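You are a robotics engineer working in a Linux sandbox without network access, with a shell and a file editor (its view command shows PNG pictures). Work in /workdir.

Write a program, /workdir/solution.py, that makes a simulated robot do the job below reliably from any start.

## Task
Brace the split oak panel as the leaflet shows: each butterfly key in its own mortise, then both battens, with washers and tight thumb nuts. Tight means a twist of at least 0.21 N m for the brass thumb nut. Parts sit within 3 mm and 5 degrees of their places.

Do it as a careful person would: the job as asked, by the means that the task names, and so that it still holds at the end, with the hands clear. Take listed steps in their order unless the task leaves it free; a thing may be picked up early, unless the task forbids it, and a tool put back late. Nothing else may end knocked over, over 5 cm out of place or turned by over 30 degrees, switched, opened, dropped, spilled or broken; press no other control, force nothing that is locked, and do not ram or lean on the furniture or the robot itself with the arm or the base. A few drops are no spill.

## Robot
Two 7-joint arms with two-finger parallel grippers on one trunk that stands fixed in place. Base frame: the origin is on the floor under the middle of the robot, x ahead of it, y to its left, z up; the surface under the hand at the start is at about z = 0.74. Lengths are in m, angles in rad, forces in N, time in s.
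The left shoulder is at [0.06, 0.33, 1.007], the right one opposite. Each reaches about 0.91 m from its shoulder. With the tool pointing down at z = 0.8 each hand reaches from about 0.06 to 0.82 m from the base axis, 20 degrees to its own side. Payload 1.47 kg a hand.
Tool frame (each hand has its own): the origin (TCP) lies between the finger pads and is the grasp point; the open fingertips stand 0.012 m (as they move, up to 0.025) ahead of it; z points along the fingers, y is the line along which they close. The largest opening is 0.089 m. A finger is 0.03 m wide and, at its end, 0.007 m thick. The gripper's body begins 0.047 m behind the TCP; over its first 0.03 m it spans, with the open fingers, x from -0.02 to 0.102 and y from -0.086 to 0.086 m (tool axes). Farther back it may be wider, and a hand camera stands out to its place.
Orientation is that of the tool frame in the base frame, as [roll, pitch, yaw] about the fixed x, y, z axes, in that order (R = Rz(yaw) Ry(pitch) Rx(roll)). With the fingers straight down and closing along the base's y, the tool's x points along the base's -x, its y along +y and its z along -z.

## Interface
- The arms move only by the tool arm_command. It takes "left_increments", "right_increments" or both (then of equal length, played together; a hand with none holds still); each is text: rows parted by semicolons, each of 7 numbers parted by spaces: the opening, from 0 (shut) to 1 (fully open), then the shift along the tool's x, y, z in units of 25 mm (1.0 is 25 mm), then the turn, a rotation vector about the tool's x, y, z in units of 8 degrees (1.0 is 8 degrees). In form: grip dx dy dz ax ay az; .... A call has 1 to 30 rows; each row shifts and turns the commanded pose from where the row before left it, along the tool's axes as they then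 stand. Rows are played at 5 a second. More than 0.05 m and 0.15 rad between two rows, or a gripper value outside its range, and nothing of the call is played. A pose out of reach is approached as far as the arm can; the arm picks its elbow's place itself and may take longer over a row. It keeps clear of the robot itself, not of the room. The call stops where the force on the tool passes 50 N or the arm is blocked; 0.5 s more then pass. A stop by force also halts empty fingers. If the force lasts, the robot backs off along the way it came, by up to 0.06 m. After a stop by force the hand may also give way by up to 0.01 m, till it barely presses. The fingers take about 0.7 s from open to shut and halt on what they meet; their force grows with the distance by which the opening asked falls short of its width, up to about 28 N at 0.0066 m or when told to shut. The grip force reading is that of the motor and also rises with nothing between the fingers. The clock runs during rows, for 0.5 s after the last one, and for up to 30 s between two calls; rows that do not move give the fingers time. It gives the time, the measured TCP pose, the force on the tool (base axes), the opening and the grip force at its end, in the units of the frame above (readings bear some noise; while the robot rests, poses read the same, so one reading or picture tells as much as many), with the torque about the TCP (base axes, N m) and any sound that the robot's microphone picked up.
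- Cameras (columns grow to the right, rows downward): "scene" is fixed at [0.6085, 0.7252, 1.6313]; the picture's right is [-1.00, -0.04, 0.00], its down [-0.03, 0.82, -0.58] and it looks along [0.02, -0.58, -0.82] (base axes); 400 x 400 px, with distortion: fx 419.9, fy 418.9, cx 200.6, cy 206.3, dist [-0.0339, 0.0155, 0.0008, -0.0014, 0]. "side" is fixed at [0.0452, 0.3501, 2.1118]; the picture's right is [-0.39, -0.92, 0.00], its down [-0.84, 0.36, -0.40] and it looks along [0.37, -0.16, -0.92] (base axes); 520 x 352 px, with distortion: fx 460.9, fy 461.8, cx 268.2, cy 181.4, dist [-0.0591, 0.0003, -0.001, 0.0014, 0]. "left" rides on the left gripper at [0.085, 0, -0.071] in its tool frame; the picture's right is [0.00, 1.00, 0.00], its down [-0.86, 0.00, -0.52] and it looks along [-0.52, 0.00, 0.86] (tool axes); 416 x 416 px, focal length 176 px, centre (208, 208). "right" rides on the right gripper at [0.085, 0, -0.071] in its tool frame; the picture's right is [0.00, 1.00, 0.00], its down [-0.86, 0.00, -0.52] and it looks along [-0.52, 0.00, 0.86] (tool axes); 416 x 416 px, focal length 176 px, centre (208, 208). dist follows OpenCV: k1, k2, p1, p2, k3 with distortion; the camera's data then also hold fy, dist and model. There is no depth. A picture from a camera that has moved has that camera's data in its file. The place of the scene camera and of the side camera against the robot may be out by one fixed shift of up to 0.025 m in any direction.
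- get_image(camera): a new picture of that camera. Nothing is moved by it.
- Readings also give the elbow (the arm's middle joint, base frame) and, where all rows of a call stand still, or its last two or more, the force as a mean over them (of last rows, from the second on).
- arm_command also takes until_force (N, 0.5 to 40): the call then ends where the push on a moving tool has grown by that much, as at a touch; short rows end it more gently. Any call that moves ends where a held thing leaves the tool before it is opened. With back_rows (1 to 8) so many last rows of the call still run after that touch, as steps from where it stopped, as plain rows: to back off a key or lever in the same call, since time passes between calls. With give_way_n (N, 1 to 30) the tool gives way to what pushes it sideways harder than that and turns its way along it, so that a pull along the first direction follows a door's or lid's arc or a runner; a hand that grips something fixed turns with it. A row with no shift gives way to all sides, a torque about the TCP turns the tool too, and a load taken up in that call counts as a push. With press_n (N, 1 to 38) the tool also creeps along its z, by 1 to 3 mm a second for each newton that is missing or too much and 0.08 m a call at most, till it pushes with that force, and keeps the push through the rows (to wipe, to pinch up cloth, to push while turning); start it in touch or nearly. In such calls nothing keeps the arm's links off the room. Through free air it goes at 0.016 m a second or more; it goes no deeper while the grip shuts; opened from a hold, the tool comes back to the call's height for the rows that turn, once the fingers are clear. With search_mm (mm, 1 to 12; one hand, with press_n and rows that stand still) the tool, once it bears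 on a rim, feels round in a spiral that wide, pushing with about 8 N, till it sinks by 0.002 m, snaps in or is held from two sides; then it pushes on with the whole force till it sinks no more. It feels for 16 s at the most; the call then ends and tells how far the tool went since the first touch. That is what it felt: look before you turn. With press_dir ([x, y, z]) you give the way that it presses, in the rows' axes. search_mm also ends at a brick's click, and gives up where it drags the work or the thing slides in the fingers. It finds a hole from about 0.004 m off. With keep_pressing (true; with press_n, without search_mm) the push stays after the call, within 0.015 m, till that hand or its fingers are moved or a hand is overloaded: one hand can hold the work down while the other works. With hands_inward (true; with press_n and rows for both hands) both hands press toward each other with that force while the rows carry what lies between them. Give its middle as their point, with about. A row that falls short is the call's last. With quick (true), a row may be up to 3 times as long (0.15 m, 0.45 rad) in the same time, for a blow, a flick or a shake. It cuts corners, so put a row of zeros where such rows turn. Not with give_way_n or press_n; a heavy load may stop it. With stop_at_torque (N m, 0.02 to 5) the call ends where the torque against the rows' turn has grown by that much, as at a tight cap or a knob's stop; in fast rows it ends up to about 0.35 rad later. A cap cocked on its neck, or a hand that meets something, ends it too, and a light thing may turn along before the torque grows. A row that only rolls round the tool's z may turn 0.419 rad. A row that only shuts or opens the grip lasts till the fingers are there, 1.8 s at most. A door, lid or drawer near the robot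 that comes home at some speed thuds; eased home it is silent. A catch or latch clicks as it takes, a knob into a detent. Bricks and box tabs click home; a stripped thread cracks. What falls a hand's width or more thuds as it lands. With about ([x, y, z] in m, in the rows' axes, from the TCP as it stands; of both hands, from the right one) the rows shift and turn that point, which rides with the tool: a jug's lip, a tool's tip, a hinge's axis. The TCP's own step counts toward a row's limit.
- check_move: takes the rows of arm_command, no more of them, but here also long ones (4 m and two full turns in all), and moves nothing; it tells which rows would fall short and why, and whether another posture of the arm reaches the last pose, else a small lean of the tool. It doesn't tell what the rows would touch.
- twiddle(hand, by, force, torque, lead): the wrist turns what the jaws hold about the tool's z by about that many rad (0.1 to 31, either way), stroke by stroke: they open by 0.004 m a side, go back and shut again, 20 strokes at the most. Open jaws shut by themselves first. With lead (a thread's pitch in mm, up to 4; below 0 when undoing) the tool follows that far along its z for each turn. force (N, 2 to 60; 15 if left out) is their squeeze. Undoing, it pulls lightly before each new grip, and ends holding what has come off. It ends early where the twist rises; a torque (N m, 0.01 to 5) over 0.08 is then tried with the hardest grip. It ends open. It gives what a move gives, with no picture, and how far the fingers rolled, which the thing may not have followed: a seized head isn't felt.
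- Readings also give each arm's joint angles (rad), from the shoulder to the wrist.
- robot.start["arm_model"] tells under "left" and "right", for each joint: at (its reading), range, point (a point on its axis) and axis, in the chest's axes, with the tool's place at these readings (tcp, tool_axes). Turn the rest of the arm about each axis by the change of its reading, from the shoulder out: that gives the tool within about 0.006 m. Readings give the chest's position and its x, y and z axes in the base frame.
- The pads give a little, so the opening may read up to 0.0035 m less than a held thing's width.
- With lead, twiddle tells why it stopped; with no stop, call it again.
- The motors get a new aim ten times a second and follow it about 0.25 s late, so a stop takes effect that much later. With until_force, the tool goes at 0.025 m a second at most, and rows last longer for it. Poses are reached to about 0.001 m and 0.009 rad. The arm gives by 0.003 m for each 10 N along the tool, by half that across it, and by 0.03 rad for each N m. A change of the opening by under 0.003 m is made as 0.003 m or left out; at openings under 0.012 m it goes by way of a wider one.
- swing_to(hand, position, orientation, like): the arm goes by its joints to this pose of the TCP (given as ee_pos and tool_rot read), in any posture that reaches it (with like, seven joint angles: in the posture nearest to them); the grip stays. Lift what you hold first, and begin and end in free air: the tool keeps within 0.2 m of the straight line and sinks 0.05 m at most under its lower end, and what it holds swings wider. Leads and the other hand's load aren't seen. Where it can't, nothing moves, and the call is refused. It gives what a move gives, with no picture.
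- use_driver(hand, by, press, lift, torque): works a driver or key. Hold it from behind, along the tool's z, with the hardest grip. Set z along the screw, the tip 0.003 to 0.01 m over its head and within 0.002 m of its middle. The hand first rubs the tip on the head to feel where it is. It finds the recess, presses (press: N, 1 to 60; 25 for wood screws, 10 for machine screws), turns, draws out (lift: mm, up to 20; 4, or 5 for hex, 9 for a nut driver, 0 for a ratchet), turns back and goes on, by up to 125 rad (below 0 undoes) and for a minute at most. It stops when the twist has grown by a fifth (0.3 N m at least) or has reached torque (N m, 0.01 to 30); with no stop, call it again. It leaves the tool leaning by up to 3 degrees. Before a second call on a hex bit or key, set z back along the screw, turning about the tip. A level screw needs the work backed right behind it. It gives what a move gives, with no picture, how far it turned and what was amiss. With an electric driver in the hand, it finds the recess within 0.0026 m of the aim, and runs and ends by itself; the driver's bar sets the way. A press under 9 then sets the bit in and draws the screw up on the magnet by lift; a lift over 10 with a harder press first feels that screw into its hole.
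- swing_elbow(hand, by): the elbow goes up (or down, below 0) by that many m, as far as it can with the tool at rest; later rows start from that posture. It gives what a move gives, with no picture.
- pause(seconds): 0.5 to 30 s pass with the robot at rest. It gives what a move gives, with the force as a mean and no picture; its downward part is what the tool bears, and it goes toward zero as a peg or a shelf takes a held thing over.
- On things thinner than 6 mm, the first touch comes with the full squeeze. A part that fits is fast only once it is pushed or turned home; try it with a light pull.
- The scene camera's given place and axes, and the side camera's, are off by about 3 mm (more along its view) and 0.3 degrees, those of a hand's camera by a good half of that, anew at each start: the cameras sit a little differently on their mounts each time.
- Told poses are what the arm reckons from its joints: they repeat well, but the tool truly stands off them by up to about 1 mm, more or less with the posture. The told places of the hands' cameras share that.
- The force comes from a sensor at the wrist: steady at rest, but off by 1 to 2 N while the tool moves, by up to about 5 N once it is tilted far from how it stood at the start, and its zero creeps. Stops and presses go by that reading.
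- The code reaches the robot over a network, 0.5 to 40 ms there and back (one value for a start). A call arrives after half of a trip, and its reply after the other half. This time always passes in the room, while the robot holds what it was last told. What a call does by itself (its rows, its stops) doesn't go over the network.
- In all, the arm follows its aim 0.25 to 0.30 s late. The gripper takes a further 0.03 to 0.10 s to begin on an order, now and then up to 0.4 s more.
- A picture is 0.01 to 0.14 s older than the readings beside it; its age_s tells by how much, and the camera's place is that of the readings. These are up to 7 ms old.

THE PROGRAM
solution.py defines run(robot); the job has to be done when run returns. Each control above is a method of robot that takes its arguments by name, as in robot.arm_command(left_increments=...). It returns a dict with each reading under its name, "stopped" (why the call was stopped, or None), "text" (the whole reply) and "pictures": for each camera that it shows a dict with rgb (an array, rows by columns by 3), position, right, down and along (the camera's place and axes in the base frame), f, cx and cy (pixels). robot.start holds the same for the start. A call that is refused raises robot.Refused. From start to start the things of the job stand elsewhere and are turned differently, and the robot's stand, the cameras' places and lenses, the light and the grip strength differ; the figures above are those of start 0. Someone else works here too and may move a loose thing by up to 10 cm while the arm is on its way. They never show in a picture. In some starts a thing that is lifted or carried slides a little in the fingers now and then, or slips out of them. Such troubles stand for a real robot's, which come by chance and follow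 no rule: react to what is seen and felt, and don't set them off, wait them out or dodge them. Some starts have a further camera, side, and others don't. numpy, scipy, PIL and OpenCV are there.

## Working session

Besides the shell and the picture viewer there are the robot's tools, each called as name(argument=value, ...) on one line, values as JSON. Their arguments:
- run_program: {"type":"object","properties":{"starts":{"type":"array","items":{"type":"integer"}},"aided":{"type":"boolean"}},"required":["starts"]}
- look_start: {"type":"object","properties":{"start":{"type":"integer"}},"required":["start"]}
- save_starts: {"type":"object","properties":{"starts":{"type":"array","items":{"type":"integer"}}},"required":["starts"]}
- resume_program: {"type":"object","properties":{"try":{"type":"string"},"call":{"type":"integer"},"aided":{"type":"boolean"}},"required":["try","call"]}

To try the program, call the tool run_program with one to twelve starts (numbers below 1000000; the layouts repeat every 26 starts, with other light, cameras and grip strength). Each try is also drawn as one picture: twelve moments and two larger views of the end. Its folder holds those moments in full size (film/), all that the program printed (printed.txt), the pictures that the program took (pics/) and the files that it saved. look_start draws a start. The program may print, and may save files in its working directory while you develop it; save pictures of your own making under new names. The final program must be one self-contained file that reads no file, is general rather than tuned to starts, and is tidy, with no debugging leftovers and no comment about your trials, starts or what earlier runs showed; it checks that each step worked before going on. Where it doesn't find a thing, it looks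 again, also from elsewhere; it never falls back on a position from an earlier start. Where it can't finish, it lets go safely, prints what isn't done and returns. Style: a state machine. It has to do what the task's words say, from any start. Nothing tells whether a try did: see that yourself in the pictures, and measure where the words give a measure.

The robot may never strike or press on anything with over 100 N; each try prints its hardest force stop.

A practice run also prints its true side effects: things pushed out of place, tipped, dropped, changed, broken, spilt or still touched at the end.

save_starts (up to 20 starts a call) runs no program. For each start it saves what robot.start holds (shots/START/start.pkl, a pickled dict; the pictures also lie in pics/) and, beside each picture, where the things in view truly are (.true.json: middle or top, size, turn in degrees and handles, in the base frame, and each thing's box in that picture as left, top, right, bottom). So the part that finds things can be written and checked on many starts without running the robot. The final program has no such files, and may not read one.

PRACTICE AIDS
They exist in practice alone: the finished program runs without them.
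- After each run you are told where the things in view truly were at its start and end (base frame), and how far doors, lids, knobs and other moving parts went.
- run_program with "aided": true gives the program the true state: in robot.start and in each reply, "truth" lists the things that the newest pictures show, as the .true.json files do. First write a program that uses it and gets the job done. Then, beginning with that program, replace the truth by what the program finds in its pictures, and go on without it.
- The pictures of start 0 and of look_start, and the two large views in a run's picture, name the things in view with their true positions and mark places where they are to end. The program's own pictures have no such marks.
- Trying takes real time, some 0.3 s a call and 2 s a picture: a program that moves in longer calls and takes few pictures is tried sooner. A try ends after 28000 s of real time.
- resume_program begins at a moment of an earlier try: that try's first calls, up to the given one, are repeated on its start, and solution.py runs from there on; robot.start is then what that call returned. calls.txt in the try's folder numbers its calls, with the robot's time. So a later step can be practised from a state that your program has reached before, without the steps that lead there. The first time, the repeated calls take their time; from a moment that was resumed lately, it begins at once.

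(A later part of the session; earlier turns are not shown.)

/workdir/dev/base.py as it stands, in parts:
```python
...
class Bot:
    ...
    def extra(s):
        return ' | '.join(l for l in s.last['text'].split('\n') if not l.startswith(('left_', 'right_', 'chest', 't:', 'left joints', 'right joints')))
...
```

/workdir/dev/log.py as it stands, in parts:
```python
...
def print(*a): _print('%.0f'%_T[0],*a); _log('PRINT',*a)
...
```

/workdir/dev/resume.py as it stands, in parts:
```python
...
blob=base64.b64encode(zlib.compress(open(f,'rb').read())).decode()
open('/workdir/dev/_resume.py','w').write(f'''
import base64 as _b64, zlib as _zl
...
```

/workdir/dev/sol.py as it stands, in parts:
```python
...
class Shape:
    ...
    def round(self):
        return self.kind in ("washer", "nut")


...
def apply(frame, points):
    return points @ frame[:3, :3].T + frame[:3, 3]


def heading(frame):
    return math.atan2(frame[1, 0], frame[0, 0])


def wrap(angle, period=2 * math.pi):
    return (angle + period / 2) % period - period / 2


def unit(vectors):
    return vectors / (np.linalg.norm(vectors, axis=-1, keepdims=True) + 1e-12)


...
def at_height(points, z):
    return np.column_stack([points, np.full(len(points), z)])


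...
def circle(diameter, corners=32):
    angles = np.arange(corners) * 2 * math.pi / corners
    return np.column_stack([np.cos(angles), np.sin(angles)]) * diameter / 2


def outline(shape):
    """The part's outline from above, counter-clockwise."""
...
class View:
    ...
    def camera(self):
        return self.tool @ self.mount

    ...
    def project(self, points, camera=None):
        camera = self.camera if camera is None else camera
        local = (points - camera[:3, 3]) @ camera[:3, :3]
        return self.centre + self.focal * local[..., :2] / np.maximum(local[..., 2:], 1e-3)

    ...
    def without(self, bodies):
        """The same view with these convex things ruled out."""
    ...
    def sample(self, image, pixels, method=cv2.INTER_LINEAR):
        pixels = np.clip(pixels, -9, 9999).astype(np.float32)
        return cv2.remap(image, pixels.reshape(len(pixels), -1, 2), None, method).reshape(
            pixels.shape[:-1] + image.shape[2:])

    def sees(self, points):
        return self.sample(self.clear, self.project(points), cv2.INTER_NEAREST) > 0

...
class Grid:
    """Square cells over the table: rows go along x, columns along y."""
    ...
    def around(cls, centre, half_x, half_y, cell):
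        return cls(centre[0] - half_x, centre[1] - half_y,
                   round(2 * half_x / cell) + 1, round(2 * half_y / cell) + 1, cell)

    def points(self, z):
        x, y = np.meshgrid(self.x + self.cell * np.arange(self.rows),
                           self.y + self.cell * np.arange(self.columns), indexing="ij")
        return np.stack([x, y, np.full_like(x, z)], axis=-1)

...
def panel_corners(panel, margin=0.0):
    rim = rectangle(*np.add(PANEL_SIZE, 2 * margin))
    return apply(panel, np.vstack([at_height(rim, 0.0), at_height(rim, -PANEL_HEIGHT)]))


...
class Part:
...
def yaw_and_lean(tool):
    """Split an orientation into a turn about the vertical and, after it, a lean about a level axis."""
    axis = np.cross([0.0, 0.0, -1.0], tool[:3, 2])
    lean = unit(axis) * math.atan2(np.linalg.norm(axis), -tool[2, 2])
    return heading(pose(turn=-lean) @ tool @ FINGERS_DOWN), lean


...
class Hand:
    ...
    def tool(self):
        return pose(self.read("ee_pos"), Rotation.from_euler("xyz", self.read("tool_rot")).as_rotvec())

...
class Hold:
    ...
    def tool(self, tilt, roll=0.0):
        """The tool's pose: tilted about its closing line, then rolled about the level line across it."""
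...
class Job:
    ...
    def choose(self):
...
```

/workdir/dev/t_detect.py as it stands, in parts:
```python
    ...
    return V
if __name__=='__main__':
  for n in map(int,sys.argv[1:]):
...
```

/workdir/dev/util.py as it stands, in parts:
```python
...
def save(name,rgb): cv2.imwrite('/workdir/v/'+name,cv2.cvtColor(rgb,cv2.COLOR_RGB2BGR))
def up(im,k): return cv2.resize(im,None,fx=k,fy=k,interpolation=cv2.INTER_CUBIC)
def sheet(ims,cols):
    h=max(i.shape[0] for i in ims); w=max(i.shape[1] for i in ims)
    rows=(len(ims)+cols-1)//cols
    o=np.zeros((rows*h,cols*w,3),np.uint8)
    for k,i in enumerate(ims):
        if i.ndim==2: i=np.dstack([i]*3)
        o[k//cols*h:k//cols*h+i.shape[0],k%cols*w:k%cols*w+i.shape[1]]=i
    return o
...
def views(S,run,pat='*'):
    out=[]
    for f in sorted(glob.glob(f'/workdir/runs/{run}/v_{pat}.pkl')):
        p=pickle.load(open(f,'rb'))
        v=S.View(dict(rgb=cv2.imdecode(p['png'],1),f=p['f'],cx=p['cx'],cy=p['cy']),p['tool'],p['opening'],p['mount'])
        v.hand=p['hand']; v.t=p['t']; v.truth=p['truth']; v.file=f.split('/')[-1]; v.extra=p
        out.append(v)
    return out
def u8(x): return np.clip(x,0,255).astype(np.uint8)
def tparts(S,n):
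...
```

View /workdir/runs/016_start7/film.png

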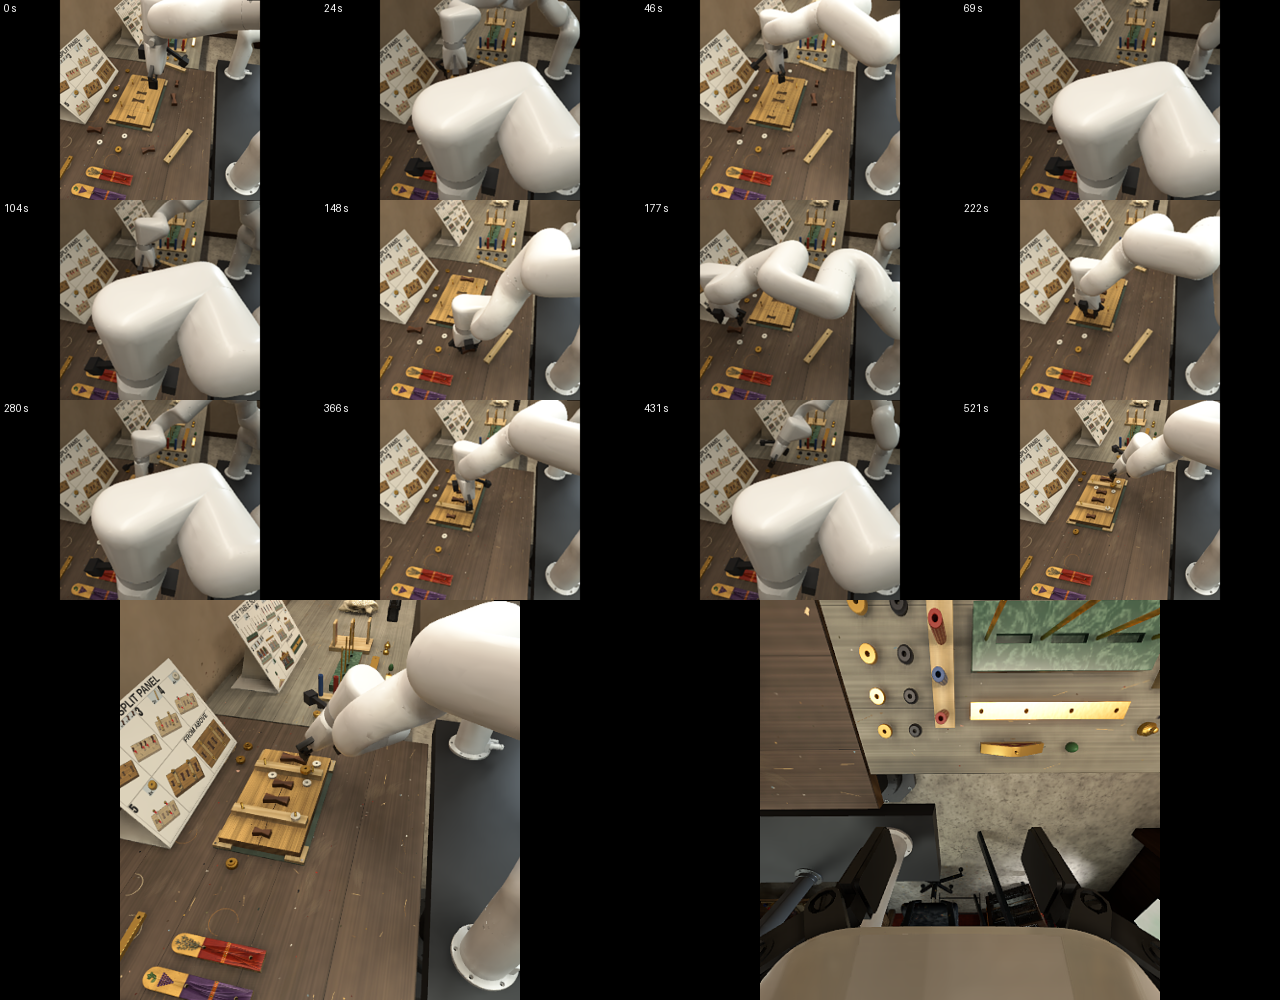

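```bash
cd /workdir && cat > dev/t_x.py <<'E'
import sys; sys.path.insert(0,'dev')
import sol as S, numpy as np, cv2
from util import *
ims=[]
for run,pats in (('016_start7',['063','064','065','066']),('016_start13',['060','061','062','063','064'])):
    for p in pats:
        v=views(S,run,p+'_*')[0]; print(run,v.file,len(v.truth or []))
        if v.file in('v_065_l_runD.pkl',) or (run=='016_start13' and 'run' in v.file and not v.truth): ims.append(up(u8(v.rgb[:340]),1.5))
save('a.png',sheet(ims[:2],2))
E
python3 dev/t_x.py; grep -n "lost" -B3 runs/016_start13/log.txt | head -5 | cut -c1-200
```

```text
016_start7 v_063_l_pickD.pkl 16
016_start7 v_064_l_pick.pkl 16
016_start7 v_065_l_runD.pkl 0
016_start7 v_066_r_pickD.pkl 0
016_start13 v_060_l_pickD.pkl 16
016_start13 v_061_l_pick.pkl 16
016_start13 v_062_l_fit.pkl 16
016_start13 v_063_l_fit.pkl 16
016_start13 v_064_l_check.pkl 16
241- 414.2 #268     l arm_com {'until_force': 12.0} pos [846.6 537.7 782.8] w 24.0 F [ 0.1 -0.5  0.7] Tz 0.010 yaw -2.877 j7 -0.08  
242- 414.2 #268   grip washer [848.4 537.9] left tilt 0.5 roll 0.0 w 24 cost 1.67 None
243- 421.0 #272   look 78 runD
244: 421.0 #272 PRINT lost washer [0.6 0.3 0.8]
--
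```

View /workdir/v/a.png

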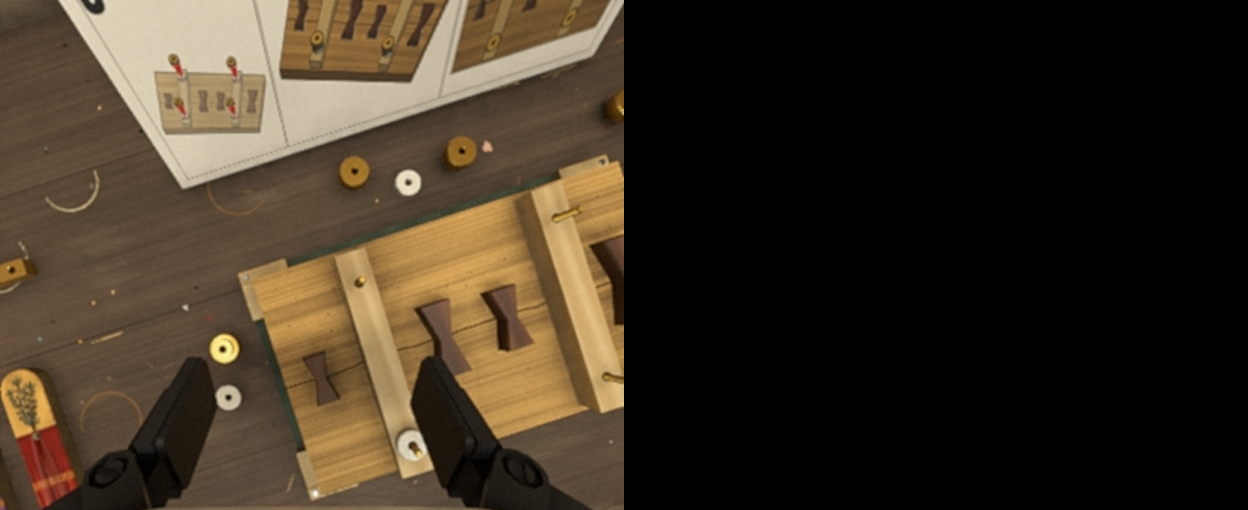

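```bash
cd /workdir && for s in 9 4 11 12 13; do grep -n -B9 "closed to 0" runs/016_start$s/log.txt | grep -E "sight|settled|arm_com" | cut -c1-200; echo; done; python3 - <<'E'
import sys; sys.path.insert(0,'dev')
import sol as S, numpy as np, cv2
from util import *
vs=[v for v in views(S,'016_start9','*pick*')][-2:]
ims=[]
for v in vs:
    print(v.file, S.yaw_and_lean(v.tool)); ims.append(up(u8(v.rgb[:340]),1.5))
save('a.png',sheet(ims,2))
E
```

```text
103- 182.0 #119   sight medium key ('0.83', array([0.5, 1.5]))
106- 186.8 #122   sight medium key ('0.82', array([0.5, 0.5]))
107- 188.8 #123   settled [ 0.3  0.5 -1. ] [2.3 0.  2.1] goal [871.5 414.8 800.5]
108- 191.3 #124     l arm_com {'until_force': 4.0} pos [871.9 415.3 780.6] w 70.7 F [-0.1 -0.3  0.1] Tz 0.030 yaw -2.518 j7 0.50  
109- 192.8 #125     l arm_com {} pos [873.  414.7 784.6] w 0.0 F [-1.2 -0.2  4.8] Tz 0.020 yaw -2.517 j7 0.50  

280- 521.2 #316   sight washer ('0.97', array([ 0., -0.]))
283- 527.7 #319   sight washer None
284- 529.7 #321   settled [ 0.   0.3 -0.1] [-0.7  0.  -2.2] goal [707.7 -16.2 775.5]
285- 530.7 #322     r arm_com {'until_force': 4.0} pos [708.  -16.  767.9] w 41.5 F [ 0.1 -0.6 -0.7] Tz 0.000 yaw -0.260 j7 2.32  
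286- 531.8 #323     r arm_com {} pos [707.9 -16.  767.7] w 0.0 F [ 0.1 -0.8 -0.6] Tz 0.000 yaw -0.260 j7 2.32  

73- 193.5 #103   sight batten ('0.81', array([ 2., -2.]))
75- 197.5 #105   sight batten ('0.83', array([0., 0.]))
76- 200.9 #108   settled [ 0.5  0.5 -0. ] [-1.6  0.  -0.1] goal [538.3 454.6 788.2]
77- 202.4 #109     l arm_com {'until_force': 4.0} pos [537.8 454.8 770.2] w 43.7 F [-0.1  0.2  0.3] Tz 0.010 yaw 3.076 j7 -0.15  
78- 203.6 #110     l arm_com {} pos [537.8 454.9 770.2] w 0.0 F [0.  0.1 0.2] Tz 0.010 yaw 3.076 j7 -0.15  

89- 232.4 #126   sight extra large key ('0.86', array([-0.5, -1.5]))
91- 236.0 #128   sight extra large key None
92- 237.7 #129   settled [-0.3 -0.3 -0.4] [6.6 0.  1.3] goal [349.5  -0.5 791.1]
93- 239.4 #130     r arm_com {'until_force': 4.0} pos [349.8  -0.8 769.5] w 88.8 F [-0.1 -0.2  0.1] Tz 0.000 yaw -2.870 j7 -0.72  
94- 240.8 #131     r arm_com {} pos [349.8  -0.8 769.5] w 0.0 F [-0.1 -0.3  0.1] Tz 0.000 yaw -2.870 j7 -0.72  

79- 147.8 #91   sight large key ('0.91', array([0., 0.]))
81- 150.9 #93   sight large key ('0.65', array([2., 0.]))
82- 152.6 #94   settled [ 0.5 -0.   0.3] [-0.4 -0.   1.1] goal [705.7 503.8 794.1]
83- 154.3 #95     l arm_com {'until_force': 4.0} pos [706.4 503.7 771.9] w 82.0 F [-0.5  0.   0.4] Tz -0.010 yaw -2.505 j7 0.27  
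84- 155.6 #96     l arm_com {} pos [706.5 503.7 772. ] w 0.0 F [-0.4  0.2  0.3] Tz -0.010 yaw -2.505 j7 0.27  

v_035_l_pickD.pkl (-3.0451284342722493, array([ 0.04660186, -0.53399671,  0.        ]))
v_036_l_pick.pkl (-2.5184113582126417, array([ 0.08569238, -0.5424486 ,  0.        ]))
```

View /workdir/v/a.png

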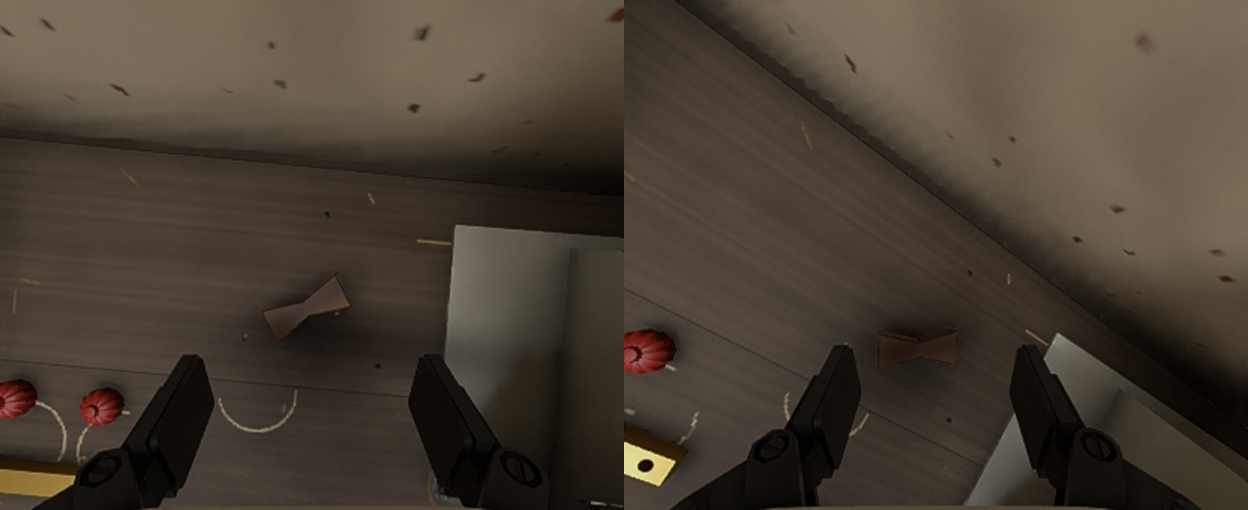

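```bash
cd /workdir && cat > dev/drops.py <<'E'
import sys,glob,pickle; sys.path.insert(0,'/workdir/dev')
import sol as S, numpy as np, cv2
from util import *
np.set_printoptions(precision=1,suppress=True,linewidth=200)
SH={s.name:s for s in (*S.KEYS,S.BATTEN,S.WASHER,S.NUT)}
def cases(pat='016_*'):
    out=[]
    for f in sorted(glob.glob(f'/workdir/runs/{pat}/d_*.pkl')):
        d=pickle.load(open(f,'rb')); d['run']=f.split('/')[-2]; d['id']=d['run'][9:]+'.'+f.split('_')[-1][:-4]; d['c']=np.array(d['truth']['centre']); d['tilt']=d['truth'].get('tilt',0); d['sh']=SH[d['shape']]
        out.append(d)
    return out
def cviews(d): return [views(S,d['run'],'%03d_*'%k)[0] for k in range(d['first'],d['first']+8)]
def crop(v,c,half=0.04,size=160,im=None):
    dist=np.linalg.norm(v.camera[:3,3]-c); r=half*v.focal/dist; x,y=v.project(c)
    M=np.float32([[size/2/r,0,size/2-x*size/2/r],[0,size/2/r,size/2-y*size/2/r]])
    return cv2.warpAffine(u8(v.rgb if im is None else im),M,(size,size),flags=cv2.INTER_CUBIC),M
if __name__=='__main__':
    C=cases(); print(len(C)); ims=[]
    for d in C:
        if min(d['tilt'],180-d['tilt'])>5:
            vs=cviews(d); print(d['id'],d['shape'],d['tilt'],end='; ')
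            for v in (vs[2],vs[4],vs[5]):
                im=crop(v,d['c'],0.11 if d['sh'] is S.BATTEN else 0.05,140)[0]; ims.append(im)
            cv2.putText(ims[-3],d['id'],(2,12),0,0.45,(255,255,255))
    save('a.png',sheet(ims,9))
E
python3 dev/drops.py
```

```text
55
10.1 extra large key 30; 10.3 small key 90; 10.5 batten 148; 11.3 small key 103; 11.4 extra large key 90; 15.1 extra large key 40; 15.4 medium key 150; 3.0 medium key 90; 3.1 large key 25; 3.2 extra large key 11; 3.5 batten 90; 5.3 thumb nut 55; 5.7 thumb nut 32; 6.0 batten 90; 6.2 small key 90; 6.3 medium key 46; 8.0 medium key 90; 8.2 large key 158; 8.5 extra large key 28; 
```

View /workdir/v/a.png

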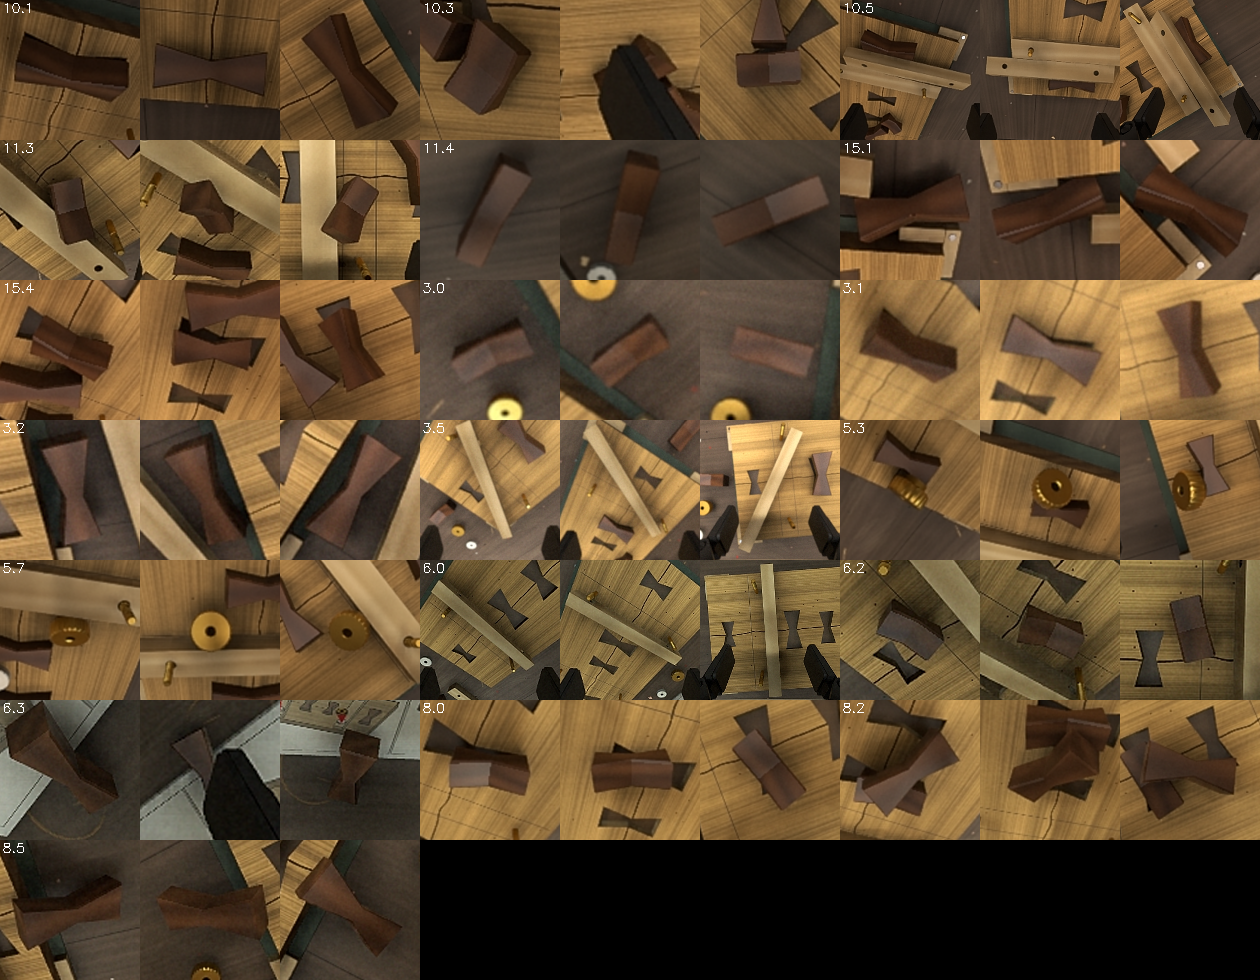

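```bash
cd /workdir && cat > dev/t_col.py <<'E'
from drops import *
from scipy.ndimage import gaussian_filter
BINS=np.array([24,48,48]); LOW=np.float32([-2.6,-0.6,-1.1]); STEP=np.float32([0.15,0.025,0.04])
def code(v,cast):
    i=np.clip(((v.tint-cast-LOW)/STEP).astype(int),0,BINS-1); return (i[...,0]*BINS[1]+i[...,1])*BINS[2]+i[...,2]
def hist(codes,sig):
    h=np.bincount(codes,minlength=BINS.prod()).reshape(BINS).astype(np.float32); h=gaussian_filter(h,sig); return (h/h.sum()).ravel()
_cache={}
def palette(run):
    if run in _cache: return _cache[run]
    cal=views(S,run,'00[0-7]_*'); sv=[v for v in views(S,run,'0[01]*_surveyD')][:9]; panel=sv[0].extra['panel']
    pts=S.apply(panel,S.Grid.around((0,0),0.09,0.16,0.005).points(0.0).reshape(-1,3))
    cast={h:np.median(np.vstack([v.sample(v.tint,v.project(pts))[v.sees(pts)] for v in cal if v.hand==h]),axis=0) for h in S.SIDE}
    D=pickle.load(open(sorted(glob.glob(f'/workdir/runs/{run}/s_*choose.pkl')+[''])[1],'rb')) if glob.glob(f'/workdir/runs/{run}/s_*choose.pkl') else None
    parts=[S.Part(s,f) for s,f in S_truth(run)]
    fg={}
    for v in sv:
        c=code(v,cast[v.hand]); m=v.without([S.panel_corners(panel)])
        for p in parts:
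            top=S.apply(p.frame,S.at_height(S.outline(p.shape),p.shape.height)); 
            if S.unit(v.camera[:3,3]-top[0])[2]<0.55: continue
            mask=np.zeros(c.shape,np.uint8)
            for z in np.linspace(p.shape.collar,p.shape.height,6):
                cv2.fillPoly(mask,[np.round(v.project(S.apply(p.frame,S.at_height(S.outline(p.shape),z)))*16).astype(np.int32)],1,shift=4)
            mask=cv2.erode(mask,np.ones((5,5)))*m.clear
            fg.setdefault(p.shape.kind,[]).append(c[mask>0])
    _cache[run]=cast,{k:hist(np.concatenate(x),(1.5,1,1)) for k,x in fg.items()}
    return _cache[run]
def S_truth(run): return tparts(S,int(run.split('start')[1]))
def chance(vs,run,kind):
    cast,fg=palette(run); cs=[code(v,cast[v.hand]) for v in vs]
    bg=hist(np.concatenate([c[v.clear>0] for c,v in zip(cs,vs)]),(1,0.6,0.6))
    lut=fg[kind]/(fg[kind]+bg+1e-5)
    return [lut[c] for c in cs]
if __name__=='__main__':
    ims=[]
    for d in cases():
        if d['id'] in sys.argv[1:]:
            vs=cviews(d); P=chance(vs,d['run'],d['sh'].kind)
            x,y=vs[0].project(d['c']).astype(int)
            a=u8(vs[0].rgb[:340]).copy(); cv2.circle(a,(int(x),int(y)),22,(0,255,255),1); ims+=[up(a,.75),up(u8(P[0][:340]*255),.75)]
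    save('a.png',sheet(ims,4))
E
cd dev && python3 t_col.py 3.0 3.1 11.4 5.3 5.7 3.5 6.0 4.4
```

```text
(no output)
```

View /workdir/v/a.png

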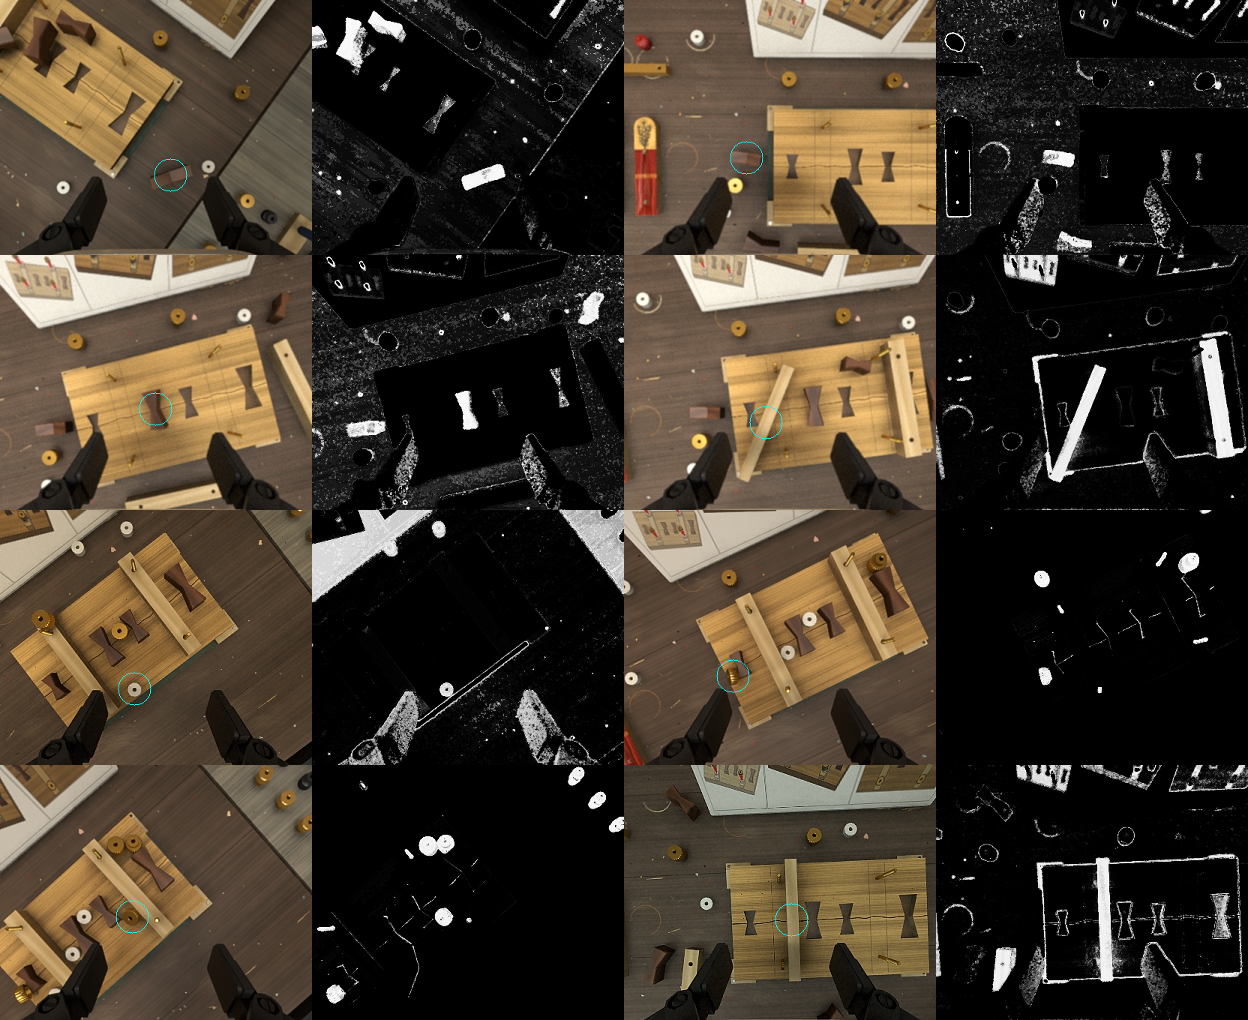

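```bash
cd /workdir && cat > dev/t_slide.py <<'E'
from drops import *
import os
n=0
for run in sorted(os.path.basename(p) for p in glob.glob('/workdir/runs/01[3-6]_*')):
  for v in views(S,run,'*_fit'):
    if not v.truth or not v.extra['held']: continue
    name,fr=v.extra['held']; sh=SH[name]; W=v.tool@fr; c=S.apply(W,np.array([0,0,sh.height/2])); n+=1
    T=[t for t in v.truth if t['name'].split()[-1]==name.split()[-1]]
    if not T: continue
    t=min(T,key=lambda t:np.linalg.norm(t['centre']-c)); d=(t['centre']-c)@W[:3,:3]*1000
    if np.linalg.norm(d)<20 and (np.linalg.norm(d)>2.2 or 1<t.get('tilt',0)<179): print(run,v.file,name,d,t.get('tilt'),'yaw %.1f'%(np.degrees(S.wrap(np.radians(t['yaw']+90)-S.heading(W),np.pi))), 'w %.1f'%(v.opening*1000))
print(n)
E
cd dev && python3 t_slide.py; cd ..; grep -A22 "FIT left extra" runs/015_start10/log.txt | cut -c1-220 | head -16
```

```text
015_start10 v_031_l_fit.pkl extra large key [ 0.3  0.4 -5.3] 0 yaw -0.0 w 74.8
015_start10 v_032_l_fit.pkl extra large key [-0.1  0.2 -5.8] 0 yaw -0.0 w 74.8
015_start14 v_043_l_fit.pkl large key [ 0.2  1.6 -3.3] 0 yaw 0.2 w 64.1
015_start14 v_044_l_fit.pkl large key [ 0.   1.2 -3.3] 0 yaw 0.2 w 64.1
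015_start6 v_019_r_fit.pkl extra large key [-0.6  0.9 -2.3] 1 yaw 0.3 w 74.9
015_start6 v_020_r_fit.pkl extra large key [ 0.3  0.7 -2.2] 1 yaw -0.4 w 74.9
015_start9 v_019_r_fit.pkl extra large key [ 0.5  0.5 -2.6] 0 yaw 0.3 w 74.9
015_start9 v_020_r_fit.pkl extra large key [-0.1  0.6 -2.4] 0 yaw 0.4 w 74.9
016_start4 v_019_l_fit.pkl small key [ 0.6  2.2 -0.1] 0 yaw 0.3 w 42.2
364
 152.9 #92 FIT left extra large key
 156.0 #94   look 31 fit
 157.0 #96   look 32 fit
 157.0 #96   fit measure_hold [ 0.  -3.7 -0.5 31.9 -0.2  0.3] match 0.60 seen 0.26
 157.0 #96   fit measure_panel [ 0.5 -0.4  0.1 -0.8  0.1 -1.7] match 1.00 seen 0.27
 161.1 #101   settled [ 1.1 -0.9  1.6] [ 5.8 -2.9 -1.7] goal [563.8  41.5 802.4]
 162.1 #102     l arm_com {'until_force': 4.0} pos [564.7  40.7 803.7] w 74.8 F [-0.3 -0.1  0.2] Tz 0.010 yaw 1.571 j7 -1.22 STOP stopped in row 2 (left hand): the force on the tool changed by as much 
 170.0 #103     l arm_com {'press_n': 10.0, 'search_mm': 3} pos [562.5  38.2 794.5] w 74.8 F [-0.5 -0.1  0.4] Tz 0.000 yaw 1.568 j7 -1.22 STOP stopped in row 4 (left hand): it sank and bears again, or is held from ['the 
 171.1 #104     l arm_com {'until_force': 4.0} pos [563.   38.2 794.4] w 74.8 F [-0.2  0.   0.3] Tz 0.020 yaw 1.568 j7 -1.22 STOP stopped in row 3 (left hand): the force on the tool changed by as much 
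 188.2 #105     l arm_com {'press_n': 10.0, 'search_mm': 3} pos [563.   37.7 791.8] w 75.2 F [ 1.6 -2.   4.5] Tz -0.110 yaw 1.569 j7 -1.21  ['the left tool went since the first touch: [-0.0001, -0.0002, -0.0026]']
 189.3 #106     l arm_com {'until_force': 4.0} pos [562.7  37.8 791.7] w 75.2 F [ 1.3 -1.7 -0.5] Tz -0.090 yaw 1.566 j7 -1.21 STOP stopped in row 2 (left hand): the force on the tool changed by as much 
 190.7 #107     l arm_com {'press_n': 10.0} pos [562.4  37.6 791.2] w 74.8 F [-1.7 -2.   8.6] Tz -0.040 yaw 1.569 j7 -1.21  
 192.1 #108     l arm_com {} pos [562.4  37.7 791.1] w 84.8 F [0. 0. 0.] Tz 0.000 yaw 1.569 j7 -1.21  
 193.8 #110 CHECK left extra large key
 193.8 #111   look 33 check
 197.1 #113   look 34 checkD
```

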